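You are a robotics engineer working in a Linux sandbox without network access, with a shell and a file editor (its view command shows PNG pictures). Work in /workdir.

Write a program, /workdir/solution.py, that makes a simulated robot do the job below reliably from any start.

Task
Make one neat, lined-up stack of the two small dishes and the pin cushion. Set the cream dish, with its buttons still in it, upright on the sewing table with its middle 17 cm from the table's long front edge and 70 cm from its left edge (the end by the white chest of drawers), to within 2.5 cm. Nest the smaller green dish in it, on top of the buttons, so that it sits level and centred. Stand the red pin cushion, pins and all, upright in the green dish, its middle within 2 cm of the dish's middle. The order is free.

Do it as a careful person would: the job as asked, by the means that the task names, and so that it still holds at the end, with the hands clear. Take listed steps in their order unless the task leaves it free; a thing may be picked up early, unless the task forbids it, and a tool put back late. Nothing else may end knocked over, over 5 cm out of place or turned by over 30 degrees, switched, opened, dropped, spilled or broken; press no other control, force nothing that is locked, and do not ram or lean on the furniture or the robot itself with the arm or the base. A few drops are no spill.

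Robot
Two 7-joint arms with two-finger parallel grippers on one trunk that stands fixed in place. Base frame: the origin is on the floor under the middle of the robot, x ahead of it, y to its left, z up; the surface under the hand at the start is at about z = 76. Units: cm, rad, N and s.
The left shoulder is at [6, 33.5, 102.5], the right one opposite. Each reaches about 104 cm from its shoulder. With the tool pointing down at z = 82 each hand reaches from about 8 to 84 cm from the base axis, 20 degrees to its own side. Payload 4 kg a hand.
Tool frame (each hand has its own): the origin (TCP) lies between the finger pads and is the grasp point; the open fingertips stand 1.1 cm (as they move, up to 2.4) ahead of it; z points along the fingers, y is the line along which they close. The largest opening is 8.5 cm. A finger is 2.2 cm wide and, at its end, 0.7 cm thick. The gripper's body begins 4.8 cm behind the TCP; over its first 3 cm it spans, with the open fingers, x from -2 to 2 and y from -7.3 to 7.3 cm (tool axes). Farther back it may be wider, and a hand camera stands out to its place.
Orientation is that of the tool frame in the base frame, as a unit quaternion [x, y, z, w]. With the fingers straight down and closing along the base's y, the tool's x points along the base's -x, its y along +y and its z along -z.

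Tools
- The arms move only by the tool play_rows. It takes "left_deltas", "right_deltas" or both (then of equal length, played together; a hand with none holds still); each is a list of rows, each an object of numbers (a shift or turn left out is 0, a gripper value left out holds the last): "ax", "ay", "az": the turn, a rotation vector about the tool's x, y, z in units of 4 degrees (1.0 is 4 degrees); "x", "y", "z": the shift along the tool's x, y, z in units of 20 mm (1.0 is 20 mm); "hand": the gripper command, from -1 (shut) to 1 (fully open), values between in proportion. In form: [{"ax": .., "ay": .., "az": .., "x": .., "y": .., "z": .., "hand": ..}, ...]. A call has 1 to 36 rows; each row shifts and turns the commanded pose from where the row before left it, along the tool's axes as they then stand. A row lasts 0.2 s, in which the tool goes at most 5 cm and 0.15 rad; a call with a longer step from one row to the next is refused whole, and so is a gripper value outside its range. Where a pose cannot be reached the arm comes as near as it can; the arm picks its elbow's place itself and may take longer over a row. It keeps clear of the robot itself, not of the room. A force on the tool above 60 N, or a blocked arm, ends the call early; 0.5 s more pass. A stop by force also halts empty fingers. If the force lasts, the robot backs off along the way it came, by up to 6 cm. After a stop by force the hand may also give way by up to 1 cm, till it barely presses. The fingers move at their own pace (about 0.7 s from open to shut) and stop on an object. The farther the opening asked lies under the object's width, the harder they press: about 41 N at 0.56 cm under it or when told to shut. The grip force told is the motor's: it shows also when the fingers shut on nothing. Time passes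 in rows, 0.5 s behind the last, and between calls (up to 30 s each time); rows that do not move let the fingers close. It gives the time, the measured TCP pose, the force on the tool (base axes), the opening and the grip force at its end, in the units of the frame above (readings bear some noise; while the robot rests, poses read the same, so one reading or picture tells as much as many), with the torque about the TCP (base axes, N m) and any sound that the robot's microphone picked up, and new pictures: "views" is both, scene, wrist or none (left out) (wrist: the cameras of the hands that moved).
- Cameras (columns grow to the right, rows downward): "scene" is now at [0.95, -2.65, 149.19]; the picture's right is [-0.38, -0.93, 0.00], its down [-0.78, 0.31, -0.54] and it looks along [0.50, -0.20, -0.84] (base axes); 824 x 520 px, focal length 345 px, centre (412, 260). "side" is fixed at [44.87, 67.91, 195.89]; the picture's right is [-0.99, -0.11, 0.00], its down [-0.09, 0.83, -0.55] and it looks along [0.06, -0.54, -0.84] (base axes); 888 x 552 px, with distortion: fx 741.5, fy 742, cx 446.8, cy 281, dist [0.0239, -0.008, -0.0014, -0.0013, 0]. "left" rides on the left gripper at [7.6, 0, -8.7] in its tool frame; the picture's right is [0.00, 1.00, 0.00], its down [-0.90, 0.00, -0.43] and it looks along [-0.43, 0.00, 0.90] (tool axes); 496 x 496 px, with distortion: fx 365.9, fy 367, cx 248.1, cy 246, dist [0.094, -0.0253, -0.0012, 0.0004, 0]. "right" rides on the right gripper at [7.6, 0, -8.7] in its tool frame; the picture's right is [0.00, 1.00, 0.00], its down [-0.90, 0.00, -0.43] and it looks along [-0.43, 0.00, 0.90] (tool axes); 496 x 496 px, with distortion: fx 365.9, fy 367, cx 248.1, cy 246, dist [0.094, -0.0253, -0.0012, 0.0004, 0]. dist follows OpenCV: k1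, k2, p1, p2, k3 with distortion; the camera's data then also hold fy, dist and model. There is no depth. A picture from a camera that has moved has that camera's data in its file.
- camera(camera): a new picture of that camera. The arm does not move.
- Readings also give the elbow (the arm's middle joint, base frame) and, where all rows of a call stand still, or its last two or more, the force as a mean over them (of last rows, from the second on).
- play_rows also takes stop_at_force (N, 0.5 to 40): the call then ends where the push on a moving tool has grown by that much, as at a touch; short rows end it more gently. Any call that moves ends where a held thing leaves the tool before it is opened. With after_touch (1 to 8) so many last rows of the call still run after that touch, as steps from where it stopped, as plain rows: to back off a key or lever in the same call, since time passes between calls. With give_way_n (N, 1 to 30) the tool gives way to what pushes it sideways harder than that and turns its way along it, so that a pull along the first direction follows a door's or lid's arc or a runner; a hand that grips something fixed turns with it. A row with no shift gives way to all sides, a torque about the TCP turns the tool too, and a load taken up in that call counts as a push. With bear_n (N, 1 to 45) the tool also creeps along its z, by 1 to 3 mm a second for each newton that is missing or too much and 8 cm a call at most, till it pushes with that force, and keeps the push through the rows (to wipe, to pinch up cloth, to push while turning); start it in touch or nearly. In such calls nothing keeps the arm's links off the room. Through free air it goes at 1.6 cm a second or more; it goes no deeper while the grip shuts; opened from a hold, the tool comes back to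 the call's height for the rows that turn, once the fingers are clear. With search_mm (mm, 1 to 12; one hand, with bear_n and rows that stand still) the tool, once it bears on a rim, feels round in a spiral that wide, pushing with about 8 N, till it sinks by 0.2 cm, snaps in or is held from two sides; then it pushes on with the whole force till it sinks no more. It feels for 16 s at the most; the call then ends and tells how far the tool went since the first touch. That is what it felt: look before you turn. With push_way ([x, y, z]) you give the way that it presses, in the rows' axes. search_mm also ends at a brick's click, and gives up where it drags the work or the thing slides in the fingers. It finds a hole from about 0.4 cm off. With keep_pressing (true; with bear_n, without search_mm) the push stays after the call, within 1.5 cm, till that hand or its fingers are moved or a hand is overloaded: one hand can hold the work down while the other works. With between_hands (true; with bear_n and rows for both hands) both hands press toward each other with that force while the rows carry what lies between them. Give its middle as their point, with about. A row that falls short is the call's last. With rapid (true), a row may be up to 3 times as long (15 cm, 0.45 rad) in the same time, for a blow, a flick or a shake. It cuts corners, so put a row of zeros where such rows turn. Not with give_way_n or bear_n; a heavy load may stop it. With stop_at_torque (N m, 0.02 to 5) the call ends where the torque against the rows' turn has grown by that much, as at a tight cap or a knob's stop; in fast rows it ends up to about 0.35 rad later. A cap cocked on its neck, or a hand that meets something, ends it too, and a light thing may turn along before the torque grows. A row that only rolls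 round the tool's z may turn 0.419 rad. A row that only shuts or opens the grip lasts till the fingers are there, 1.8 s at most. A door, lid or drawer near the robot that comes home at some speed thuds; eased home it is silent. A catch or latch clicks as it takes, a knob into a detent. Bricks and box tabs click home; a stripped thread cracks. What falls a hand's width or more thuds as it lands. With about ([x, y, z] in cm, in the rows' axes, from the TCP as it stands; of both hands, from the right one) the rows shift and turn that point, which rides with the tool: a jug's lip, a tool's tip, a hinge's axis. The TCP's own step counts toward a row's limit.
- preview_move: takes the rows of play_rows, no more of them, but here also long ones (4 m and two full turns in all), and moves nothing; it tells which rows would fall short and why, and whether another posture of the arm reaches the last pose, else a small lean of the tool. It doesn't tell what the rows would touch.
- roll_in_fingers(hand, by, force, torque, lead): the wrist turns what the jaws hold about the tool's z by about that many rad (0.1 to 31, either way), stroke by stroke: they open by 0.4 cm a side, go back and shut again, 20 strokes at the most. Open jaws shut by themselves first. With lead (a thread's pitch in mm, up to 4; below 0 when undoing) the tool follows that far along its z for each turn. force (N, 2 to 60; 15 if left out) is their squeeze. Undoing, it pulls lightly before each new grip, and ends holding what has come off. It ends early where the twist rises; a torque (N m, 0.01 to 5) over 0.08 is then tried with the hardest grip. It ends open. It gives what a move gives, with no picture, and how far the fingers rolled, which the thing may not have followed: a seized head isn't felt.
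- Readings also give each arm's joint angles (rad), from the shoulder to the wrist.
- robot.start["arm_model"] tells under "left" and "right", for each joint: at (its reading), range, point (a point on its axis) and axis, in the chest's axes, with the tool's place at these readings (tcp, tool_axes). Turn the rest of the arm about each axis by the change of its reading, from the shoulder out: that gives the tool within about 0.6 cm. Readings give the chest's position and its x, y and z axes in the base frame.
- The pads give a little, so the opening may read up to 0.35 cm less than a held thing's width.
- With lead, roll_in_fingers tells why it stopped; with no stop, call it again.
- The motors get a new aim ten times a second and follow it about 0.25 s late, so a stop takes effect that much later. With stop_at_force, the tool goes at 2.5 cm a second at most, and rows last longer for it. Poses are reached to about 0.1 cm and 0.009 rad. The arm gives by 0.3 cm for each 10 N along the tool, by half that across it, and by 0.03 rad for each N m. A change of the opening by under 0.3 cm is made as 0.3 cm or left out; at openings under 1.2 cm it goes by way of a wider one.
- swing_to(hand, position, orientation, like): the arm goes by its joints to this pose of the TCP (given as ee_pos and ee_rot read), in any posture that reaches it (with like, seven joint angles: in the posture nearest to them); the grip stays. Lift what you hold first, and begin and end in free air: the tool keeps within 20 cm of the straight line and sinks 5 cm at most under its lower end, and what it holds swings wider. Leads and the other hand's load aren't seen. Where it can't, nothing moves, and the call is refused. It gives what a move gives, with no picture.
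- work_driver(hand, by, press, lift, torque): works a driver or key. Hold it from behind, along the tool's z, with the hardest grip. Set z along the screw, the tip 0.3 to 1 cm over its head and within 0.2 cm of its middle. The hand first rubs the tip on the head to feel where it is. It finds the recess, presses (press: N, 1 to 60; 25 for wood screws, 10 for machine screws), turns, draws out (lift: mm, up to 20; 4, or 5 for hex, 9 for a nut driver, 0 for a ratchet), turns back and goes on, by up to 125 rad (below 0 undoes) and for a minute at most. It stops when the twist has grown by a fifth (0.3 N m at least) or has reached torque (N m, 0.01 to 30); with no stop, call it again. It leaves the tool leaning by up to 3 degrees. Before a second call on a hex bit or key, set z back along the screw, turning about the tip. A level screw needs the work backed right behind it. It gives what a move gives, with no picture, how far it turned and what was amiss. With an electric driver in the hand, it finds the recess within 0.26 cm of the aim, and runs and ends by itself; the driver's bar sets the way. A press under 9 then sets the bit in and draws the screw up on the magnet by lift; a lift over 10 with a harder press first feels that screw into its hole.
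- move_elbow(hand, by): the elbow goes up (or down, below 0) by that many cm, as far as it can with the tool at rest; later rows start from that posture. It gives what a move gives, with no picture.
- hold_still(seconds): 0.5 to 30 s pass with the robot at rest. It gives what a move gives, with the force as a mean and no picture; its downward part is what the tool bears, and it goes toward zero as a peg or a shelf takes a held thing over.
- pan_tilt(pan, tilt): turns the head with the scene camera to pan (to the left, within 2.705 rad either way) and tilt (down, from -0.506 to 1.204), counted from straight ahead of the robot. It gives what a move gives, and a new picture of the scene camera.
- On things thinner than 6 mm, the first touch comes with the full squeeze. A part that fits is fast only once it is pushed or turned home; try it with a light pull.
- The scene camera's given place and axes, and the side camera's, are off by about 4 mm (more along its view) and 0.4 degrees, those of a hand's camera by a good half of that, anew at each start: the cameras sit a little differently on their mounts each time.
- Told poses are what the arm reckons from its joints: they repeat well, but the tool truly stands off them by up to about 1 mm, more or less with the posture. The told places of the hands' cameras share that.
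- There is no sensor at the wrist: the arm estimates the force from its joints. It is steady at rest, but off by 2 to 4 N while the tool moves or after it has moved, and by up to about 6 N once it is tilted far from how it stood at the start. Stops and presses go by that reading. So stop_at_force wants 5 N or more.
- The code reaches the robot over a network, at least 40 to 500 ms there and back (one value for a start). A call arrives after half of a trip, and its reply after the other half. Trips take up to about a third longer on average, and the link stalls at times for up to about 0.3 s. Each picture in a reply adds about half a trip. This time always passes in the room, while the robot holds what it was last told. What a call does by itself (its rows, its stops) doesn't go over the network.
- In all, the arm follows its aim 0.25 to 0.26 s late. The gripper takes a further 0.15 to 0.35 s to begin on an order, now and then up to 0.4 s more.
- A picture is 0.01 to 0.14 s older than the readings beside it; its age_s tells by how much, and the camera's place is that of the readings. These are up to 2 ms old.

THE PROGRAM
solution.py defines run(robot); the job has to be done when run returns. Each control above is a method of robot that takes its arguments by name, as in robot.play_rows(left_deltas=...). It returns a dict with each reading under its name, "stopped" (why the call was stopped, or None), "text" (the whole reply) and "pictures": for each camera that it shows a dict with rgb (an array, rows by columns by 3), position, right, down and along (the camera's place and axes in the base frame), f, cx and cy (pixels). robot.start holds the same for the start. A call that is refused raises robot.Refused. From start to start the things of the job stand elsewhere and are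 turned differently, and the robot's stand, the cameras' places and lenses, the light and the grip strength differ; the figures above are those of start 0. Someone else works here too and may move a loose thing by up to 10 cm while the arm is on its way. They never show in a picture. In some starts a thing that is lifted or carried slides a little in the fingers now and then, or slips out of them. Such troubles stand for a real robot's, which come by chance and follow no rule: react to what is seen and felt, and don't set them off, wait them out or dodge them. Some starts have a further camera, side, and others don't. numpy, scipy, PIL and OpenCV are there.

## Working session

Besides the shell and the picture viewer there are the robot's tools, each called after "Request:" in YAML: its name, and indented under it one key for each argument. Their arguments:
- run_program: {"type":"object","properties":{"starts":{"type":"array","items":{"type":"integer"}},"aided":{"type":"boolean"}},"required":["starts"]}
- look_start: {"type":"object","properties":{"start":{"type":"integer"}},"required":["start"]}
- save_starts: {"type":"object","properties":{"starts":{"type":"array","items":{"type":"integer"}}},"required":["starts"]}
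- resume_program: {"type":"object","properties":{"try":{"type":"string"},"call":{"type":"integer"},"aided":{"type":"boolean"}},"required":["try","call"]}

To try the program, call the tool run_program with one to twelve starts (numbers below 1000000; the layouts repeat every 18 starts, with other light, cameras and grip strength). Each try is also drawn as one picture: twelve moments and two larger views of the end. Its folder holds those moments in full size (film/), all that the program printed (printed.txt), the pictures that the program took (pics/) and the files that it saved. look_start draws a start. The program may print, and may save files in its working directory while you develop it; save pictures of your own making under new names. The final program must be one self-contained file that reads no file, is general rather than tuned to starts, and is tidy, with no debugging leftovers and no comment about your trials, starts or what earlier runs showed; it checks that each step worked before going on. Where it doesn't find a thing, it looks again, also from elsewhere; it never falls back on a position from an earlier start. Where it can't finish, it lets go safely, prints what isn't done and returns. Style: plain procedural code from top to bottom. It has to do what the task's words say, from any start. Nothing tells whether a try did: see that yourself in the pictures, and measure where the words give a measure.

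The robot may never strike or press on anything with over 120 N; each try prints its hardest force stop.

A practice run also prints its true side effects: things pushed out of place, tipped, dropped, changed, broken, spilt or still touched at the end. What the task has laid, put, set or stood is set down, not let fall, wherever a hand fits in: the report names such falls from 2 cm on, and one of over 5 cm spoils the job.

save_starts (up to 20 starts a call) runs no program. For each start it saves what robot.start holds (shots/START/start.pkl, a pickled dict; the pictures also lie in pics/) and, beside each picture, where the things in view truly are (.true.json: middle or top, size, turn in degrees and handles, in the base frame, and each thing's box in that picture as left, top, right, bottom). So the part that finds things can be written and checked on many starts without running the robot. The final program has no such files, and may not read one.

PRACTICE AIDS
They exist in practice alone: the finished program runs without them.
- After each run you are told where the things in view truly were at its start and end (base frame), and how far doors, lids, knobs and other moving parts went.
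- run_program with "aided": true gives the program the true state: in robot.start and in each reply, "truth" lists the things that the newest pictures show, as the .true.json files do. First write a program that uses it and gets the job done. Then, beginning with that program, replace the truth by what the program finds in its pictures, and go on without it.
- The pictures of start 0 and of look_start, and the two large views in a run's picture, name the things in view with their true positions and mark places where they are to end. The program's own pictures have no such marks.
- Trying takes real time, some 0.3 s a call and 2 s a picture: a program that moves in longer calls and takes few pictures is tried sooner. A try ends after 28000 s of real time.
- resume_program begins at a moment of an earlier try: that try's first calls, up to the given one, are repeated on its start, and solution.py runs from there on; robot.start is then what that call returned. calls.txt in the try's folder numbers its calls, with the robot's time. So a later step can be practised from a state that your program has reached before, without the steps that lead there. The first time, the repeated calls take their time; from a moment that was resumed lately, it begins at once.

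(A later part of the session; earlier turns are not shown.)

View /workdir/v/ends030.png

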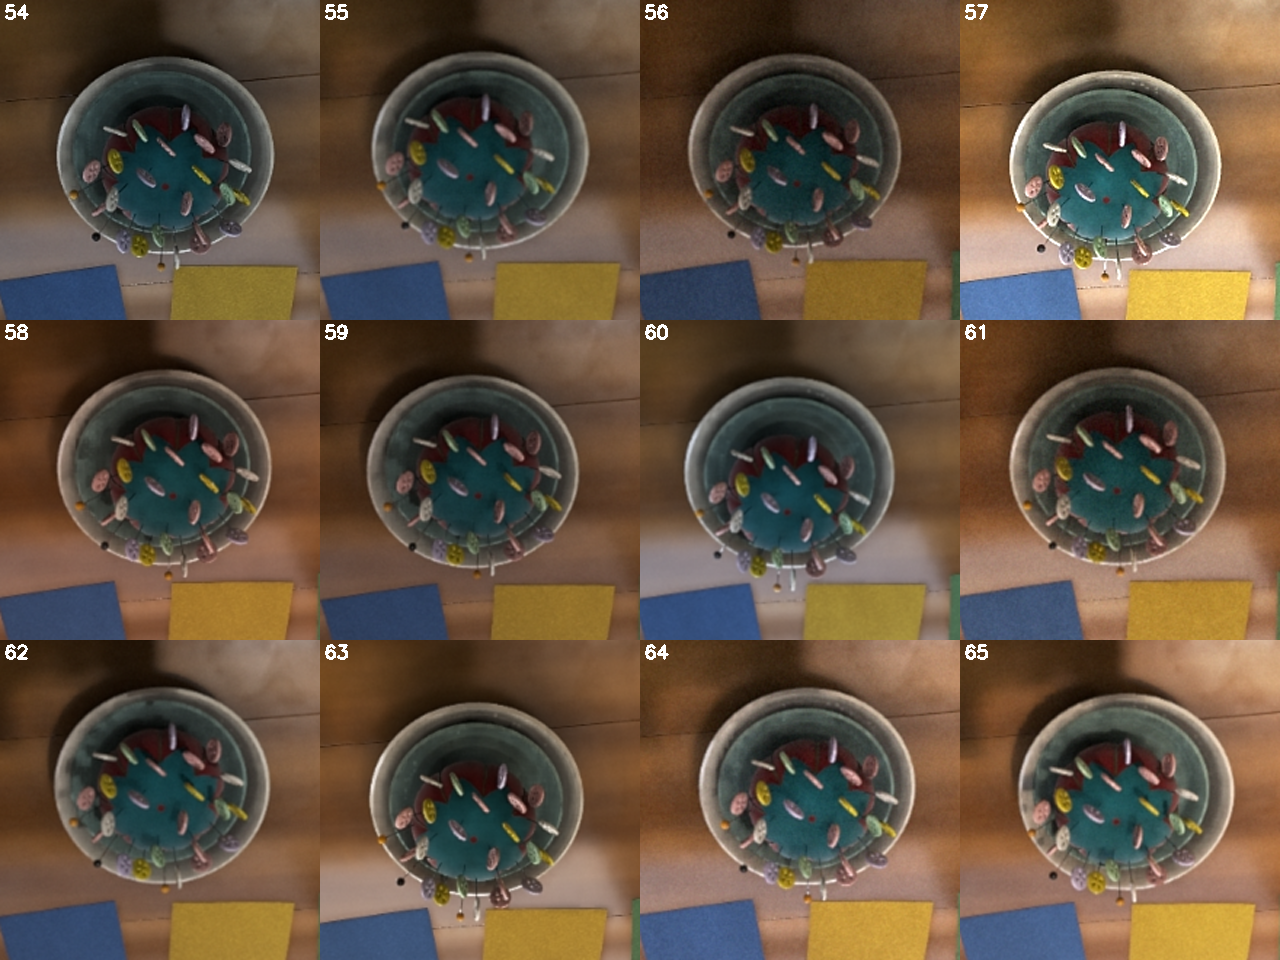

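Request:
run_program:
  starts: [66,67,68,69,70,71,1072,2073,3074,4075,5076,6077]

```text
start 66: the program ran to its end; ended at 242 s after 143 calls; force stops 0; side effects: none; picture: runs/031_start66/film.png
truly, at the start (base frame, cm): button dish middle [81.0, 14.0, 77.8], turned -90.0 degrees; sewing table top [38.5, -45.0, 76.0], turned -90.0 degrees; pin dish middle [72.8, -20.3, 77.1], turned -84.0 degrees; pin cushion middle [86.4, -28.5, 78.3], turned -90.0 degrees; woven swatch middle [59.0, -13.1, 76.1], its own corners [[52.4, -9.1, 76.1], [53.0, -17.6, 76.1], [65.5, -17.0, 76.1], [64.9, -8.6, 76.1]], 100% lying open; foot pressure dial middle [80.8, -34.3, 101.8], turned to -0.0 degrees (shut -60.0, open 60.0); woven swatch middle [59.5, -1.6, 76.1], its own corners [[53.6, 3.3, 76.1], [52.9, -5.1, 76.1], [65.3, -6.5, 76.1], [66.0, 1.9, 76.1]], 100% lying open; red tension dial middle [74.0, -52.2, 102.6], turned to -0.0 degrees (shut -60.0, open 60.0); feed dog middle [77.0, -43.5, 86.9], slid to 0.0 (shut -0.3, open 0.3); tweezer leg middle [68.2, -6.2, 76.4], turned to -0.0 degrees (shut 0.0, open 5.0); presser foot middle [78.8, -43.6, 88.7], slid to -0.0 (shut -0.1, open 0.5); pink thread middle [81.7, -44.5, 107.5]; tweezers middle [68.8, -7.0, 76.4], turned -90.0 degrees; green tension dial middle [74.0, -54.9, 102.6], turned to -0.0 degrees (shut -60.0, open 60.0); button pin middle [84.2, -28.7, 80.4], turned -103.0 degrees; white thread tail middle [82.9, -41.0, 87.2]
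truly, at the end (base frame, cm): button dish middle [42.7, -5.3, 77.8], turned -164.0 degrees; sewing table top [38.5, -45.0, 76.0], turned -90.0 degrees; pin dish middle [42.5, -5.4, 78.2], turned 13.0 degrees; pin cushion middle [42.5, -5.8, 80.0], turned 38.0 degrees
truly, parts that move: foot pressure dial turns from -60 (shut) to 60 (open) degrees: -0 at the start, -0 to -0 on the way, -0 at the end; red tension dial turns from -60 (shut) to 60 (open) degrees: -0 at the start, -0 to -0 on the way, -0 at the end; feed dog slides from -3 (shut) to 3 (open) mm: 0 at the start, 0 to 0 on the way, 0 at the end; tweezer leg turns from 0 (shut) to 5 (open) degrees: -0 at the start, -0 to -0 on the way, -0 at the end; presser foot slides from -1 (shut) to 5 (open) mm: -0 at the start, -0 to -0 on the way, -0 at the end; green tension dial turns from -60 (shut) to 60 (open) degrees: -0 at the start, -0 to -0 on the way, -0 at the end; needle air button slides from 0 (shut) to 3 (open) mm: -0 at the start, -0 to -0 on the way, -0 at the end
Done. Off their places: the cream dish 0.9 cm, the green dish 0.2 cm, the pin cushion 0.5 cm.

start 67: the program ran to its end; ended at 391 s after 229 calls; force stops 0; side effects: none; picture: runs/031_start67/film.png
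truly, at the start (base frame, cm): button dish middle [81.0, 24.0, 77.8], turned -90.0 degrees; sewing table top [38.5, -35.0, 76.0], turned -90.0 degrees; pin dish middle [72.6, -11.3, 77.1], turned 1.0 degrees; pin cushion middle [86.4, -18.5, 78.3], turned -90.0 degrees; fabric offcut middle [59.5, 27.2, 76.1], its own corners [[54.7, 28.2, 76.1], [55.1, 25.8, 76.1], [64.3, 26.3, 76.1], [63.8, 28.8, 76.1]], 100% lying open; fabric offcut middle [59.4, 31.1, 76.1], its own corners [[55.0, 33.3, 76.1], [54.8, 30.8, 76.1], [63.8, 29.0, 76.1], [64.0, 31.5, 76.1]], 100% lying open; jersey swatch middle [59.0, 19.4, 76.0], its own corners [[52.5, 23.5, 76.0], [52.9, 15.0, 76.0], [65.4, 15.3, 76.0], [65.0, 23.8, 76.0]], 100% lying open; woven swatch middle [59.5, 8.4, 76.1], its own corners [[53.6, 13.3, 76.1], [52.9, 4.9, 76.1], [65.3, 3.5, 76.1], [66.0, 11.9, 76.1]], 100% lying open; tailors chalk middle [70.3, 24.6, 76.3], turned -60.0 degrees; tailors chalk middle [70.3, 18.5, 76.3], turned -90.0 degrees; woven swatch middle [59.0, -3.1, 76.1], its own corners [[52.4, 0.9, 76.1], [53.0, -7.6, 76.1], [65.5, -7.0, 76.1], [64.9, 1.4, 76.1]], 100% lying open; foot pressure dial middle [80.8, -24.3, 101.8], turned to -0.0 degrees (shut -60.0, open 60.0); red tension dial middle [74.0, -42.2, 102.6], turned to -0.0 degrees (shut -60.0, open 60.0); needle bar middle [77.1, -33.8, 92.7], slid to 0.0 (shut 0.0, open 2.5); pink thread middle [81.7, -34.5, 107.5]; tweezers middle [68.8, 3.0, 76.4], turned -90.0 degrees
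truly, at the end (base frame, cm): button dish middle [42.5, 4.8, 77.8], turned -159.0 degrees; sewing table top [38.5, -35.0, 76.0], turned -90.0 degrees; pin dish middle [42.3, 4.9, 78.2], turned 149.0 degrees; pin cushion middle [42.4, 5.5, 80.0], turned 40.0 degrees; pedal middle [59.2, -65.0, 79.7], turned to -0.0 degrees (shut 0.0, open 12.0)
truly, parts that move: foot pressure dial turns from -60 (shut) to 60 (open) degrees: -0 at the start, -0 to -0 on the way, -0 at the end; red tension dial turns from -60 (shut) to 60 (open) degrees: -0 at the start, -0 to -0 on the way, -0 at the end; needle bar slides from 0 (shut) to 25 (open) mm: 0 at the start, 0 to 0 on the way, 0 at the end; green tension dial turns from -60 (shut) to 60 (open) degrees: -0 at the start, -0 to -0 on the way, -0 at the end; pedal turns from 0 (shut) to 12 (open) degrees: -0 at the start, -0 to -0 on the way, -0 at the end; tweezer leg turns from 0 (shut) to 5 (open) degrees: -0 at the start, -0 to -0 on the way, -0 at the end; needle air button slides from 0 (shut) to 3 (open) mm: -0 at the start, -0 to -0 on the way, -0 at the end; presser foot slides from -1 (shut) to 5 (open) mm: -0 at the start, -0 to -0 on the way, -0 at the end
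The green dish has slid in the fingers; putting it down to take it anew.
The green dish has slipped out of the fingers.
The green dish has slipped out of the fingers.
Done. Off their places: the cream dish 0.6 cm, the green dish 0.1 cm, the pin cushion 0.6 cm.

start 68: the program ran to its end; ended at 219 s after 143 calls; force stops 0; side effects: none; picture: runs/031_start68/film.png
truly, at the start (base frame, cm): button dish middle [76.0, 14.0, 77.8], turned -90.0 degrees; sewing table top [33.5, -45.0, 76.0], turned -90.0 degrees; pin dish middle [70.7, -20.5, 77.1], turned 94.0 degrees; pin cushion middle [81.4, -28.5, 78.3], turned -90.0 degrees; fabric offcut middle [54.5, 17.2, 76.1], its own corners [[49.7, 18.2, 76.1], [50.1, 15.8, 76.1], [59.3, 16.3, 76.1], [58.8, 18.8, 76.1]], 100% lying open; fabric offcut middle [54.4, 21.1, 76.1], its own corners [[50.0, 23.3, 76.1], [49.8, 20.8, 76.1], [58.8, 19.0, 76.1], [59.0, 21.5, 76.1]], 100% lying open; jersey swatch middle [54.0, 9.4, 76.0], its own corners [[47.5, 13.5, 76.0], [47.9, 5.0, 76.0], [60.4, 5.3, 76.0], [60.0, 13.8, 76.0]], 100% lying open; tailors chalk middle [65.2, 14.6, 76.3], turned -60.0 degrees; tailors chalk middle [65.3, 8.5, 76.3], turned -90.0 degrees; woven swatch middle [54.5, -1.6, 76.1], its own corners [[48.6, 3.3, 76.1], [47.9, -5.1, 76.1], [60.3, -6.5, 76.1], [61.0, 1.9, 76.1]], 100% lying open; button middle [73.8, 13.3, 76.9], turned 110.0 degrees; button middle [74.6, 15.9, 76.9], turned 60.0 degrees; button middle [76.0, 14.0, 76.9], turned 160.0 degrees; button middle [76.0, 11.6, 76.9], turned -90.0 degrees; button middle [77.4, 15.9, 76.9], turned 10.0 degrees; tweezers middle [63.8, -7.0, 76.4], turned -90.0 degrees
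truly, at the end (base frame, cm): button dish middle [38.0, -4.8, 77.8], turned -164.0 degrees; sewing table top [33.5, -45.0, 76.0], turned -90.0 degrees; pin dish middle [37.7, -4.9, 78.2], turned -163.0 degrees; pin cushion middle [37.6, -4.9, 80.0], turned 39.0 degrees; red tension dial middle [69.0, -52.2, 102.6], turned to -0.0 degrees (shut -60.0, open 60.0); green tension dial middle [69.0, -54.9, 102.6], turned to -0.0 degrees (shut -60.0, open 60.0); yellow tension dial middle [69.0, -57.5, 102.6], turned to -0.0 degrees (shut -60.0, open 60.0); blue tension dial middle [69.0, -60.1, 102.6], turned to -0.0 degrees (shut -60.0, open 60.0); needle air button middle [69.6, -39.0, 98.3], slid to -0.0 (shut 0.0, open 0.3)
truly, parts that move: foot pressure dial turns from -60 (shut) to 60 (open) degrees: -0 at the start, -0 to -0 on the way, -0 at the end; tweezer leg turns from 0 (shut) to 5 (open) degrees: -0 at the start, -0 to -0 on the way, -0 at the end; red tension dial turns from -60 (shut) to 60 (open) degrees: -0 at the start, -0 to -0 on the way, -0 at the end; green tension dial turns from -60 (shut) to 60 (open) degrees: -0 at the start, -0 to -0 on the way, -0 at the end; yellow tension dial turns from -60 (shut) to 60 (open) degrees: -0 at the start, -0 to -0 on the way, -0 at the end; blue tension dial turns from -60 (shut) to 60 (open) degrees: -0 at the start, -0 to -0 on the way, -0 at the end; needle air button slides from 0 (shut) to 3 (open) mm: -0 at the start, -0 to -0 on the way, -0 at the end
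Done. Off their places: the cream dish 0.4 cm, the green dish 0.2 cm, the pin cushion 0.2 cm.

start 69: the program ran to its end; ended at 222 s after 141 calls; force stops 0; side effects: none; picture: runs/031_start69/film.png
truly, at the start (base frame, cm): button dish middle [86.0, 19.0, 77.8], turned -90.0 degrees; sewing table top [43.5, -40.0, 76.0], turned -90.0 degrees; pin dish middle [78.8, -20.0, 77.1], turned 61.0 degrees; pin cushion middle [91.4, -23.5, 78.3], turned -90.0 degrees; needle air button middle [79.6, -34.0, 98.3], slid to -0.0 (shut 0.0, open 0.3); woven swatch middle [64.0, -8.1, 76.1], its own corners [[57.4, -4.1, 76.1], [58.0, -12.6, 76.1], [70.5, -12.0, 76.1], [69.9, -3.6, 76.1]], 100% lying open; foot pressure dial middle [85.8, -29.3, 101.8], turned to -0.0 degrees (shut -60.0, open 60.0); needle bar middle [82.1, -38.8, 92.7], slid to 0.0 (shut 0.0, open 2.5); red tension dial middle [79.0, -47.2, 102.6], turned to -0.0 degrees (shut -60.0, open 60.0); woven swatch middle [64.5, 3.4, 76.1], its own corners [[58.6, 8.3, 76.1], [57.9, -0.1, 76.1], [70.3, -1.5, 76.1], [71.0, 6.9, 76.1]], 100% lying open; feed dog middle [82.0, -38.5, 86.9], slid to 0.0 (shut -0.3, open 0.3); pink thread middle [86.7, -39.5, 107.5]; tweezer leg middle [73.2, -1.2, 76.4], turned to -0.0 degrees (shut 0.0, open 5.0); green tension dial middle [79.0, -49.9, 102.6], turned to -0.0 degrees (shut -60.0, open 60.0); presser foot middle [83.8, -38.6, 88.7], slid to -0.0 (shut -0.1, open 0.5); tweezers middle [73.8, -2.0, 76.4], turned -90.0 degrees
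truly, at the end (base frame, cm): button dish middle [48.0, 0.5, 77.8], turned -155.0 degrees; sewing table top [43.5, -40.0, 76.0], turned -90.0 degrees; pin dish middle [48.0, 0.7, 78.2], turned 154.0 degrees; pin cushion middle [48.0, 0.5, 80.0], turned 39.0 degrees
truly, parts that move: needle air button slides from 0 (shut) to 3 (open) mm: -0 at the start, -0 to -0 on the way, -0 at the end; foot pressure dial turns from -60 (shut) to 60 (open) degrees: -0 at the start, -0 to -0 on the way, -0 at the end; needle bar slides from 0 (shut) to 25 (open) mm: 0 at the start, 0 to 0 on the way, 0 at the end; red tension dial turns from -60 (shut) to 60 (open) degrees: -0 at the start, -0 to -0 on the way, -0 at the end; feed dog slides from -3 (shut) to 3 (open) mm: 0 at the start, 0 to 0 on the way, 0 at the end; tweezer leg turns from 0 (shut) to 5 (open) degrees: -0 at the start, -0 to -0 on the way, -0 at the end; green tension dial turns from -60 (shut) to 60 (open) degrees: -0 at the start, -0 to -0 on the way, -0 at the end; presser foot slides from -1 (shut) to 5 (open) mm: -0 at the start, -0 to -0 on the way, -0 at the end
Done. Off their places: the cream dish 0.6 cm, the green dish 0.2 cm, the pin cushion 0.3 cm.

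start 70: the program ran to its end; ended at 235 s after 143 calls; force stops 0; side effects: none; picture: runs/031_start70/film.png
truly, at the start (base frame, cm): button dish middle [81.0, 19.0, 77.8], turned -90.0 degrees; sewing table top [38.5, -40.0, 76.0], turned -90.0 degrees; pin dish middle [73.5, -17.6, 77.1], turned 127.0 degrees; pin cushion middle [86.4, -23.5, 78.3], turned -90.0 degrees; woven swatch middle [59.0, -8.1, 76.1], its own corners [[52.4, -4.1, 76.1], [53.0, -12.6, 76.1], [65.5, -12.0, 76.1], [64.9, -3.6, 76.1]], 100% lying open; fabric offcut middle [59.5, 22.2, 76.1], its own corners [[54.7, 23.2, 76.1], [55.1, 20.8, 76.1], [64.3, 21.3, 76.1], [63.8, 23.8, 76.1]], 100% lying open; jersey swatch middle [59.0, 14.4, 76.0], its own corners [[52.5, 18.5, 76.0], [52.9, 10.0, 76.0], [65.4, 10.3, 76.0], [65.0, 18.8, 76.0]], 100% lying open; fabric offcut middle [59.4, 26.1, 76.1], its own corners [[55.0, 28.3, 76.1], [54.8, 25.8, 76.1], [63.8, 24.0, 76.1], [64.0, 26.5, 76.1]], 100% lying open; foot pressure dial middle [80.8, -29.3, 101.8], turned to -0.0 degrees (shut -60.0, open 60.0); woven swatch middle [59.5, 3.4, 76.1], its own corners [[53.6, 8.3, 76.1], [52.9, -0.1, 76.1], [65.3, -1.5, 76.1], [66.0, 6.9, 76.1]], 100% lying open; red tension dial middle [74.0, -47.2, 102.6], turned to -0.0 degrees (shut -60.0, open 60.0); tweezer leg middle [68.2, -1.2, 76.4], turned to -0.0 degrees (shut 0.0, open 5.0); tailors chalk middle [70.3, 19.6, 76.3], turned -60.0 degrees; tweezers middle [68.8, -2.0, 76.4], turned -90.0 degrees; pink thread middle [81.7, -39.5, 107.5]; tailors chalk middle [70.3, 13.5, 76.3], turned -90.0 degrees
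truly, at the end (base frame, cm): button dish middle [43.5, -0.1, 77.8], turned -167.0 degrees; sewing table top [38.5, -40.0, 76.0], turned -90.0 degrees; pin dish middle [43.7, 0.1, 78.2], turned -139.0 degrees; pin cushion middle [43.0, 0.2, 80.0], turned 31.0 degrees
truly, parts that move: foot pressure dial turns from -60 (shut) to 60 (open) degrees: -0 at the start, -0 to -0 on the way, -0 at the end; red tension dial turns from -60 (shut) to 60 (open) degrees: -0 at the start, -0 to -0 on the way, -0 at the end; tweezer leg turns from 0 (shut) to 5 (open) degrees: -0 at the start, -0 to -0 on the way, -0 at the end; needle air button slides from 0 (shut) to 3 (open) mm: -0 at the start, -0 to -0 on the way, -0 at the end
Done. Off their places: the cream dish 0.2 cm, the green dish 0.3 cm, the pin cushion 0.5 cm.

start 71: the program ran to its end; ended at 232 s after 141 calls; force stops 0; side effects: none; picture: runs/031_start71/film.png
truly, at the start (base frame, cm): button dish middle [86.0, 19.0, 77.8], turned -90.0 degrees; sewing table top [43.5, -40.0, 76.0], turned -90.0 degrees; pin dish middle [78.3, -18.4, 77.1], turned 31.0 degrees; pin cushion middle [91.4, -23.5, 78.3], turned -90.0 degrees; needle air button middle [79.6, -34.0, 98.3], slid to -0.0 (shut 0.0, open 0.3); foot pressure dial middle [85.8, -29.3, 101.8], turned to -0.0 degrees (shut -60.0, open 60.0); red tension dial middle [79.0, -47.2, 102.6], turned to -0.0 degrees (shut -60.0, open 60.0); woven swatch middle [64.0, -8.1, 76.1], its own corners [[57.4, -4.1, 76.1], [58.0, -12.6, 76.1], [70.5, -12.0, 76.1], [69.9, -3.6, 76.1]], 100% lying open; needle bar middle [82.1, -38.8, 92.7], slid to 0.0 (shut 0.0, open 2.5); green tension dial middle [79.0, -49.9, 102.6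], turned to -0.0 degrees (shut -60.0, open 60.0); pink thread middle [86.7, -39.5, 107.5]; feed dog middle [82.0, -38.5, 86.9], slid to 0.0 (shut -0.3, open 0.3); yellow tension dial middle [79.0, -52.5, 102.6], turned to -0.0 degrees (shut -60.0, open 60.0); presser foot middle [83.8, -38.6, 88.7], slid to -0.0 (shut -0.1, open 0.5); blue tension dial middle [79.0, -55.1, 102.6], turned to -0.0 degrees (shut -60.0, open 60.0); woven swatch middle [64.5, 3.4, 76.1], its own corners [[58.6, 8.3, 76.1], [57.9, -0.1, 76.1], [70.3, -1.5, 76.1], [71.0, 6.9, 76.1]], 100% lying open
truly, at the end (base frame, cm): button dish middle [48.3, -0.3, 77.8], turned -170.0 degrees; sewing table top [43.5, -40.0, 76.0], turned -90.0 degrees; pin dish middle [48.3, -0.2, 78.2], turned 123.0 degrees; pin cushion middle [48.4, -0.1, 80.0], turned 40.0 degrees
truly, parts that move: needle air button slides from 0 (shut) to 3 (open) mm: -0 at the start, -0 to -0 on the way, -0 at the end; foot pressure dial turns from -60 (shut) to 60 (open) degrees: -0 at the start, -0 to -0 on the way, -0 at the end; red tension dial turns from -60 (shut) to 60 (open) degrees: -0 at the start, -0 to -0 on the way, -0 at the end; needle bar slides from 0 (shut) to 25 (open) mm: 0 at the start, 0 to 0 on the way, 0 at the end; green tension dial turns from -60 (shut) to 60 (open) degrees: -0 at the start, -0 to -0 on the way, -0 at the end; feed dog slides from -3 (shut) to 3 (open) mm: 0 at the start, 0 to 0 on the way, 0 at the end; yellow tension dial turns from -60 (shut) to 60 (open) degrees: -0 at the start, -0 to -0 on the way, -0 at the end; presser foot slides from -1 (shut) to 5 (open) mm: -0 at the start, -0 to -0 on the way, -0 at the end
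Done. Off their places: the cream dish 0.1 cm, the green dish 0.1 cm, the pin cushion 0.5 cm.

start 1072: the program ran to its end; ended at 222 s after 145 calls; force stops 0; side effects: none; picture: runs/031_start1072/film.png
truly, at the start (base frame, cm): button dish middle [81.0, 14.0, 77.8], turned -90.0 degrees; sewing table top [38.5, -45.0, 76.0], turned -90.0 degrees; pin dish middle [75.8, -20.0, 77.1], turned 3.0 degrees; pin cushion middle [86.4, -28.4, 78.3], turned -90.0 degrees; woven swatch middle [59.0, -13.1, 76.1], its own corners [[52.4, -9.1, 76.1], [53.0, -17.6, 76.1], [65.5, -17.0, 76.1], [64.9, -8.6, 76.1]], 100% lying open; fabric offcut middle [59.5, 17.2, 76.1], its own corners [[54.7, 18.2, 76.1], [55.1, 15.8, 76.1], [64.3, 16.3, 76.1], [63.8, 18.8, 76.1]], 100% lying open; fabric offcut middle [59.4, 21.1, 76.1], its own corners [[55.0, 23.3, 76.1], [54.8, 20.9, 76.1], [63.8, 19.1, 76.1], [64.0, 21.5, 76.1]], 100% lying open; jersey swatch middle [59.0, 9.4, 76.0], its own corners [[52.5, 13.5, 76.0], [52.9, 5.0, 76.0], [65.4, 5.4, 76.0], [65.0, 13.8, 76.0]], 100% lying open; woven swatch middle [59.5, -1.6, 76.1], its own corners [[53.6, 3.3, 76.1], [52.9, -5.1, 76.1], [65.3, -6.5, 76.1], [66.0, 1.9, 76.1]], 100% lying open; foot pressure dial middle [80.8, -34.3, 101.8], turned to -0.0 degrees (shut -60.0, open 60.0); tweezer leg middle [68.2, -6.2, 76.4], turned to -0.0 degrees (shut 0.0, open 5.0); tailors chalk middle [70.2, 14.6, 76.3], turned -60.0 degrees; tweezers middle [68.8, -7.0, 76.4], turned -90.0 degrees
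truly, at the end (base frame, cm): button dish middle [43.1, -5.0, 77.8], turned -164.0 degrees; sewing table top [38.5, -45.0, 76.0], turned -90.0 degrees; pin dish middle [43.1, -4.9, 78.2], turned 98.0 degrees; pin cushion middle [43.2, -4.5, 80.0], turned 36.0 degrees
truly, parts that move: foot pressure dial turns from -60 (shut) to 60 (open) degrees: -0 at the start, -0 to -0 on the way, -0 at the end; tweezer leg turns from 0 (shut) to 5 (open) degrees: -0 at the start, -0 to -0 on the way, -0 at the end; needle air button slides from 0 (shut) to 3 (open) mm: -0 at the start, -0 to -0 on the way, -0 at the end
Done. Off their places: the cream dish 0.4 cm, the green dish 0.2 cm, the pin cushion 0.6 cm.

start 2073: the program ran to its end; ended at 214 s after 140 calls; force stops 0; side effects: none; picture: runs/031_start2073/film.png
truly, at the start (base frame, cm): button dish middle [86.0, 14.0, 77.8], turned -90.0 degrees; sewing table top [43.5, -45.0, 76.0], turned -90.0 degrees; pin dish middle [79.0, -24.0, 77.1], turned 155.0 degrees; pin cushion middle [91.4, -28.5, 78.3], turned -90.0 degrees; needle air button middle [79.6, -39.0, 98.3], slid to -0.0 (shut 0.0, open 0.3); woven swatch middle [64.0, -13.1, 76.1], its own corners [[57.4, -9.1, 76.1], [58.0, -17.6, 76.1], [70.5, -17.0, 76.1], [69.9, -8.6, 76.1]], 100% lying open; foot pressure dial middle [85.8, -34.3, 101.8], turned to -0.0 degrees (shut -60.0, open 60.0); red tension dial middle [79.0, -52.2, 102.6], turned to -0.0 degrees (shut -60.0, open 60.0); woven swatch middle [64.5, -1.6, 76.1], its own corners [[58.6, 3.3, 76.1], [57.9, -5.1, 76.1], [70.3, -6.5, 76.1], [71.0, 1.9, 76.1]], 100% lying open; feed dog middle [82.0, -43.5, 86.9], slid to 0.0 (shut -0.3, open 0.3); green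 tension dial middle [79.0, -54.9, 102.6], turned to -0.0 degrees (shut -60.0, open 60.0); pink thread middle [86.7, -44.5, 107.5]; presser foot middle [83.8, -43.6, 88.7], slid to -0.0 (shut -0.1, open 0.5); tweezer leg middle [73.2, -6.2, 76.4], turned to -0.0 degrees (shut 0.0, open 5.0); yellow tension dial middle [79.0, -57.5, 102.6], turned to -0.0 degrees (shut -60.0, open 60.0); tweezers middle [73.8, -7.0, 76.4], turned -90.0 degrees
truly, at the end (base frame, cm): button dish middle [48.0, -5.4, 77.8], turned -170.0 degrees; sewing table top [43.5, -45.0, 76.0], turned -90.0 degrees; pin dish middle [47.7, -5.4, 78.2], turned -112.0 degrees; pin cushion middle [47.6, -4.8, 80.0], turned 38.0 degrees
truly, parts that move: needle air button slides from 0 (shut) to 3 (open) mm: -0 at the start, -0 to -0 on the way, -0 at the end; foot pressure dial turns from -60 (shut) to 60 (open) degrees: -0 at the start, -0 to -0 on the way, -0 at the end; red tension dial turns from -60 (shut) to 60 (open) degrees: -0 at the start, -0 to -0 on the way, -0 at the end; feed dog slides from -3 (shut) to 3 (open) mm: 0 at the start, 0 to 0 on the way, 0 at the end; green tension dial turns from -60 (shut) to 60 (open) degrees: -0 at the start, -0 to -0 on the way, -0 at the end; presser foot slides from -1 (shut) to 5 (open) mm: -0 at the start, -0 to -0 on the way, -0 at the end; tweezer leg turns from 0 (shut) to 5 (open) degrees: -0 at the start, -0 to -0 on the way, -0 at the end; yellow tension dial turns from -60 (shut) to 60 (open) degrees: -0 at the start, -0 to -0 on the way, -0 at the end
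Done. Off their places: the cream dish 0.1 cm, the green dish 0.1 cm, the pin cushion 0.8 cm.

start 3074: the program ran to its end; ended at 265 s after 147 calls; force stops 0; side effects: none; picture: runs/031_start3074/film.png
truly, at the start (base frame, cm): button dish middle [76.0, 14.0, 77.8], turned -90.0 degrees; sewing table top [33.5, -45.0, 76.0], turned -90.0 degrees; pin dish middle [70.7, -20.5, 77.1], turned 94.0 degrees; pin cushion middle [81.4, -28.5, 78.3], turned -90.0 degrees; foot pressure dial middle [75.8, -34.3, 101.8], turned to -0.0 degrees (shut -60.0, open 60.0); red tension dial middle [69.0, -52.2, 102.6], turned to -0.0 degrees (shut -60.0, open 60.0); needle bar middle [72.1, -43.8, 92.7], slid to 0.0 (shut 0.0, open 2.5); green tension dial middle [69.0, -54.9, 102.6], turned to -0.0 degrees (shut -60.0, open 60.0); pink thread middle [76.7, -44.5, 107.5]; striped fabric middle [61.7, 43.6, 77.3], its own corners [[49.3, 58.1, 77.3], [49.7, 30.7, 77.5], [72.4, 29.9, 77.3], [72.1, 57.3, 77.3]], 100% lying open; wool pressing mat top [61.5, 44.0, 77.2], turned -90.0 degrees; feed dog middle [72.0, -43.5, 86.9], slid to 0.0 (shut -0.3, open 0.3); yellow tension dial middle [69.0, -57.5, 102.6], turned to -0.0 degrees (shut -60.0, open 60.0); presser foot middle [73.8, -43.6, 88.7], slid to -0.0 (shut -0.1, open 0.5); woven swatch middle [54.0, -13.1, 76.1], its own corners [[47.4, -9.1, 76.1], [48.0, -17.6, 76.1], [60.5, -17.0, 76.1], [59.9, -8.6, 76.1]], 100% lying open; blue tension dial middle [69.0, -60.1, 102.6], turned to -0.0 degrees (shut -60.0, open 60.0)
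truly, at the end (base frame, cm): button dish middle [37.8, -5.2, 77.8], turned -166.0 degrees; sewing table top [33.5, -45.0, 76.0], turned -90.0 degrees; pin dish middle [37.8, -5.5, 78.2], turned -167.0 degrees; pin cushion middle [38.1, -4.7, 80.0], turned 34.0 degrees; red tension dial middle [69.0, -52.2, 102.6], turned to -0.0 degrees (shut -60.0, open 60.0); green tension dial middle [69.0, -54.9, 102.6], turned to -0.0 degrees (shut -60.0, open 60.0); yellow tension dial middle [69.0, -57.5, 102.6], turned to -0.0 degrees (shut -60.0, open 60.0); blue tension dial middle [69.0, -60.1, 102.6], turned to -0.0 degrees (shut -60.0, open 60.0); needle air button middle [69.6, -39.0, 98.3], slid to -0.0 (shut 0.0, open 0.3)
truly, parts that move: foot pressure dial turns from -60 (shut) to 60 (open) degrees: -0 at the start, -0 to -0 on the way, -0 at the end; red tension dial turns from -60 (shut) to 60 (open) degrees: -0 at the start, -0 to -0 on the way, -0 at the end; needle bar slides from 0 (shut) to 25 (open) mm: 0 at the start, 0 to 0 on the way, 0 at the end; green tension dial turns from -60 (shut) to 60 (open) degrees: -0 at the start, -0 to -0 on the way, -0 at the end; feed dog slides from -3 (shut) to 3 (open) mm: 0 at the start, 0 to 0 on the way, 0 at the end; yellow tension dial turns from -60 (shut) to 60 (open) degrees: -0 at the start, -0 to -0 on the way, -0 at the end; presser foot slides from -1 (shut) to 5 (open) mm: -0 at the start, -0 to -0 on the way, -0 at the end; blue tension dial turns from -60 (shut) to 60 (open) degrees: -0 at the start, -0 to -0 on the way, -0 at the end
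Done. Off their places: the cream dish 0.4 cm, the green dish 0.2 cm, the pin cushion 0.9 cm.

start 4075: the program ran to its end; ended at 292 s after 171 calls; force stops 0; side effects: none; picture: runs/031_start4075/film.png
truly, at the start (base frame, cm): button dish middle [74.9, 26.1, 77.8], turned -88.0 degrees; sewing table top [33.5, -35.0, 76.0], turned -90.0 degrees; pin dish middle [69.5, -7.8, 77.1], turned -90.0 degrees; pin cushion middle [81.4, -18.5, 78.3], turned -90.0 degrees; foot pressure dial middle [75.8, -24.3, 101.8], turned to -0.0 degrees (shut -60.0, open 60.0); needle bar middle [72.1, -33.8, 92.7], slid to 0.0 (shut 0.0, open 2.5); woven swatch middle [54.0, -3.1, 76.1], its own corners [[47.4, 0.9, 76.1], [48.0, -7.6, 76.1], [60.5, -7.0, 76.1], [59.9, 1.4, 76.1]], 100% lying open; presser foot middle [73.8, -33.6, 88.7], slid to -0.0 (shut -0.1, open 0.5); pink thread middle [76.7, -34.5, 107.5]; red tension dial middle [69.0, -42.2, 102.6], turned to -0.0 degrees (shut -60.0, open 60.0); button pin middle [79.2, -18.7, 80.4], turned -103.0 degrees; white thread tail middle [77.9, -31.0, 87.2]; green tension dial middle [69.0, -44.9, 102.6], turned to -0.0 degrees (shut -60.0, open 60.0); button pin middle [79.3, -17.4, 79.6], turned -175.0 degrees; tweezer leg middle [63.2, 3.8, 76.4], turned to -0.0 degrees (shut 0.0, open 5.0); button pin middle [79.1, -19.6, 79.4], turned -80.0 degrees
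truly, at the end (base frame, cm): button dish middle [38.1, 4.4, 77.8], turned 166.0 degrees; sewing table top [33.5, -35.0, 76.0], turned -90.0 degrees; pin dish middle [38.4, 4.2, 78.1], turned 9.0 degrees; pin cushion middle [38.6, 4.4, 80.0], turned 42.0 degrees; pedal middle [54.2, -65.0, 79.7], turned to -0.0 degrees (shut 0.0, open 12.0); blue tension dial middle [69.0, -50.1, 102.6], turned to -0.0 degrees (shut -60.0, open 60.0); yellow tension dial middle [69.0, -47.5, 102.6], turned to -0.0 degrees (shut -60.0, open 60.0); green tension dial middle [69.0, -44.9, 102.6], turned to -0.0 degrees (shut -60.0, open 60.0); red tension dial middle [69.0, -42.2, 102.6], turned to -0.0 degrees (shut -60.0, open 60.0); foot control middle [54.2, -65.0, 76.9], turned -90.0 degrees; front cover middle [61.7, -48.0, 78.6], turned to 90.0 degrees (shut 0.0, open 90.0)
truly, parts that move: foot pressure dial turns from -60 (shut) to 60 (open) degrees: -0 at the start, -0 to -0 on the way, -0 at the end; needle bar slides from 0 (shut) to 25 (open) mm: 0 at the start, 0 to 0 on the way, 0 at the end; presser foot slides from -1 (shut) to 5 (open) mm: -0 at the start, -0 to -0 on the way, -0 at the end; red tension dial turns from -60 (shut) to 60 (open) degrees: -0 at the start, -0 to -0 on the way, -0 at the end; green tension dial turns from -60 (shut) to 60 (open) degrees: -0 at the start, -0 to -0 on the way, -0 at the end; tweezer leg turns from 0 (shut) to 5 (open) degrees: -0 at the start, -0 to -0 on the way, -0 at the end; blue tension dial turns from -60 (shut) to 60 (open) degrees: -0 at the start, -0 to -0 on the way, -0 at the end; pedal turns from 0 (shut) to 12 (open) degrees: -0 at the start, -0 to -0 on the way, -0 at the end
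The cream dish has slid in the fingers; putting it down to take it anew.
Done. Off their places: the cream dish 0.7 cm, the green dish 0.3 cm, the pin cushion 0.5 cm.

start 5076: the program ran to its end; ended at 277 s after 122 calls; force stops 0; side effects: none; picture: runs/031_start5076/film.png
truly, at the start (base frame, cm): button dish middle [76.0, 19.0, 77.8], turned -90.0 degrees; sewing table top [33.5, -40.0, 76.0], turned -90.0 degrees; pin dish middle [67.9, -17.4, 77.1], turned 172.0 degrees; pin cushion middle [81.4, -23.5, 78.3], turned -90.0 degrees; woven swatch middle [54.0, -8.1, 76.1], its own corners [[47.4, -4.1, 76.1], [48.0, -12.6, 76.1], [60.5, -12.0, 76.1], [59.9, -3.6, 76.1]], 100% lying open; foot pressure dial middle [75.8, -29.3, 101.8], turned to -0.0 degrees (shut -60.0, open 60.0); fabric offcut middle [54.5, 22.2, 76.1], its own corners [[49.7, 23.2, 76.1], [50.1, 20.8, 76.1], [59.3, 21.3, 76.1], [58.8, 23.8, 76.1]], 100% lying open; jersey swatch middle [54.0, 14.4, 76.0], its own corners [[47.5, 18.5, 76.0], [47.9, 10.0, 76.0], [60.4, 10.3, 76.0], [60.0, 18.8, 76.0]], 100% lying open; fabric offcut middle [54.4, 26.1, 76.1], its own corners [[50.0, 28.3, 76.1], [49.8, 25.8, 76.1], [58.8, 24.0, 76.1], [59.0, 26.5, 76.1]], 100% lying open; woven swatch middle [54.5, 3.4, 76.1], its own corners [[48.6, 8.3, 76.1], [47.9, -0.1, 76.1], [60.3, -1.5, 76.1], [61.0, 6.9, 76.1]], 100% lying open; tweezer leg middle [63.2, -1.2, 76.4], turned to -0.0 degrees (shut 0.0, open 5.0); red tension dial middle [69.0, -47.2, 102.6], turned to -0.0 degrees (shut -60.0, open 60.0); pink thread middle [76.7, -39.5, 107.5]; tweezers middle [63.8, -2.0, 76.4], turned -90.0 degrees; tailors chalk middle [65.3, 19.6, 76.3], turned -60.0 degrees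; feed dog middle [72.0, -38.5, 86.9], slid to 0.0 (shut -0.3, open 0.3)
truly, at the end (base frame, cm): button dish middle [76.0, 19.0, 77.8], turned -90.0 degrees; sewing table top [33.5, -40.0, 76.0], turned -90.0 degrees; pin dish middle [67.9, -17.4, 77.1], turned 172.0 degrees; pin cushion middle [81.4, -23.5, 78.3], turned -90.0 degrees; green tension dial middle [69.0, -49.9, 102.6], turned to -0.0 degrees (shut -60.0, open 60.0); yellow tension dial middle [69.0, -52.5, 102.6], turned to -0.0 degrees (shut -60.0, open 60.0); red tension dial middle [69.0, -47.2, 102.6], turned to -0.0 degrees (shut -60.0, open 60.0); blue tension dial middle [69.0, -55.1, 102.6], turned to -0.0 degrees (shut -60.0, open 60.0); pedal middle [54.2, -70.0, 79.7], turned to -0.0 degrees (shut 0.0, open 12.0); front cover middle [61.7, -53.0, 78.6], turned to 90.0 degrees (shut 0.0, open 90.0)
truly, parts that move: foot pressure dial turns from -60 (shut) to 60 (open) degrees: -0 at the start, -0 to -0 on the way, -0 at the end; tweezer leg turns from 0 (shut) to 5 (open) degrees: -0 at the start, -0 to -0 on the way, -0 at the end; red tension dial turns from -60 (shut) to 60 (open) degrees: -0 at the start, -0 to -0 on the way, -0 at the end; feed dog slides from -3 (shut) to 3 (open) mm: 0 at the start, 0 to 0 on the way, 0 at the end; presser foot slides from -1 (shut) to 5 (open) mm: -0 at the start, -0 to -0 on the way, -0 at the end; green tension dial turns from -60 (shut) to 60 (open) degrees: -0 at the start, -0 to -0 on the way, -0 at the end; yellow tension dial turns from -60 (shut) to 60 (open) degrees: -0 at the start, -0 to -0 on the way, -0 at the end; blue tension dial turns from -60 (shut) to 60 (open) degrees: -0 at the start, -0 to -0 on the way, -0 at the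 end
The cream dish is not where it was, or the way to it is not free.
The cream dish is not where it was, or the way to it is not free.
The cream dish is not where it was, or the way to it is not free.
The cream dish is not where it was, or the way to it is not free.
The cream dish is not where it was, or the way to it is not free.
The cream dish is not where it was, or the way to it is not free.
The cream dish is not where it was, or the way to it is not free.
The cream dish is not where it was, or the way to it is not free.
The cream dish is not where it was, or the way to it is not free.
The cream dish is not where it was, or the way to it is not free.
Stopping: 10 tries failed.
Not done: set the cream dish, nest the green dish, stand the pin cushion.

start 6077: the program ran to its end; ended at 221 s after 141 calls; force stops 0; side effects: none; picture: runs/031_start6077/film.png
truly, at the start (base frame, cm): button dish middle [81.0, 19.0, 77.8], turned -90.0 degrees; sewing table top [38.5, -40.0, 76.0], turned -90.0 degrees; pin dish middle [74.3, -17.8, 77.1], turned -110.0 degrees; pin cushion middle [86.4, -23.5, 78.3], turned -90.0 degrees; woven swatch middle [59.0, -8.1, 76.1], its own corners [[52.4, -4.1, 76.1], [53.0, -12.6, 76.1], [65.5, -12.0, 76.1], [64.9, -3.6, 76.1]], 100% lying open; needle air button middle [74.6, -34.0, 98.3], slid to -0.0 (shut 0.0, open 0.3); foot pressure dial middle [80.8, -29.3, 101.8], turned to -0.0 degrees (shut -60.0, open 60.0); woven swatch middle [59.5, 3.4, 76.1], its own corners [[53.6, 8.3, 76.1], [52.9, -0.1, 76.1], [65.3, -1.5, 76.1], [66.0, 6.9, 76.1]], 100% lying open; tweezer leg middle [68.2, -1.2, 76.4], turned to -0.0 degrees (shut 0.0, open 5.0); tweezers middle [68.8, -2.0, 76.4], turned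 -90.0 degrees; red tension dial middle [74.0, -47.2, 102.6], turned to -0.0 degrees (shut -60.0, open 60.0)
truly, at the end (base frame, cm): button dish middle [42.9, -0.4, 77.8], turned -173.0 degrees; sewing table top [38.5, -40.0, 76.0], turned -90.0 degrees; pin dish middle [42.6, -0.5, 78.2], turned -10.0 degrees; pin cushion middle [42.2, -0.2, 80.0], turned 40.0 degrees
truly, parts that move: needle air button slides from 0 (shut) to 3 (open) mm: -0 at the start, -0 to -0 on the way, -0 at the end; foot pressure dial turns from -60 (shut) to 60 (open) degrees: -0 at the start, -0 to -0 on the way, -0 at the end; tweezer leg turns from 0 (shut) to 5 (open) degrees: -0 at the start, -0 to -0 on the way, -0 at the end; red tension dial turns from -60 (shut) to 60 (open) degrees: -0 at the start, -0 to -0 on the way, -0 at the end
Done. Off their places: the cream dish 0.2 cm, the green dish 0.1 cm, the pin cushion 0.4 cm.
```

```bash
cd /workdir; ls runs | tail -15; ls runs/031_start5076 runs/031_start5076/pics | head -80; cat runs/031_start5076/printed.txt; head -40 runs/031_start5076/calls.txt
```

```text
030_start63
030_start64
030_start65
031_start1072
031_start2073
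031_start3074
031_start4075
031_start5076
031_start6077
031_start66
031_start67
031_start68
031_start69
031_start70
031_start71
runs/031_start5076:
calls.txt
film
film.png
pics
printed.txt
solution.py

runs/031_start5076/pics:
000_left.json
000_left.png
000_right.json
000_right.png
000_scene.json
000_scene.png
000_side.json
000_side.png
004_scene.json
004_scene.png
005_scene.json
005_scene.png
007_left.json
007_left.png
009_left.json
009_left.png
012_left.json
012_left.png
014_left.json
014_left.png
018_right.json
018_right.png
022_scene.json
022_scene.png
023_scene.json
023_scene.png
025_left.json
025_left.png
033_right.json
033_right.png
036_scene.json
036_scene.png
038_left.json
038_left.png
046_right.json
046_right.png
050_scene.json
050_scene.png
052_left.json
052_left.png
060_right.json
060_right.png
063_scene.json
063_scene.png
065_left.json
065_left.png
073_right.json
073_right.png
075_scene.json
075_scene.png
077_left.json
077_left.png
085_right.json
085_right.png
089_scene.json
089_scene.png
091_left.json
091_left.png
099_right.json
099_right.png
101_scene.json
101_scene.png
103_left.json
103_left.png
110_right.json
110_right.png
113_scene.json
113_scene.png
115_left.json
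115_left.png
122_right.json
The cream dish is not where it was, or the way to it is not free.
The cream dish is not where it was, or the way to it is not free.
The cream dish is not where it was, or the way to it is not free.
The cream dish is not where it was, or the way to it is not free.
The cream dish is not where it was, or the way to it is not free.
The cream dish is not where it was, or the way to it is not free.
The cream dish is not where it was, or the way to it is not free.
The cream dish is not where it was, or the way to it is not free.
The cream dish is not where it was, or the way to it is not free.
The cream dish is not where it was, or the way to it is not free.
Stopping: 10 tries failed.
Not done: set the cream dish, nest the green dish, stand the pin cushion.
1 3.8 s swing_to
2 6.9 s swing_to
3 8.6 s pan_tilt
4 8.9 s camera
5 11.3 s play_rows
6 11.6 s camera
7 13.7 s play_rows
8 13.9 s camera
9 17.0 s play_rows
10 17.2 s camera
11 18.4 s play_rows
12 18.6 s camera
13 24.4 s swing_to
14 28.8 s play_rows
15 29.0 s camera
16 31.8 s play_rows
17 35.1 s swing_to
18 36.6 s pan_tilt
19 36.9 s camera
20 40.4 s play_rows
21 40.5 s camera
22 43.9 s play_rows
23 45.2 s play_rows
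24 46.6 s play_rows
25 49.9 s swing_to
26 53.7 s play_rows
27 53.9 s camera
28 58.3 s swing_to
29 58.5 s camera
30 62.6 s play_rows
31 62.8 s camera
32 67.2 s play_rows
33 68.5 s play_rows
34 69.9 s play_rows
35 73.1 s swing_to
36 77.5 s play_rows
37 77.7 s camera
38 80.5 s play_rows
39 83.8 s swing_to
40 84.0 s camera
```

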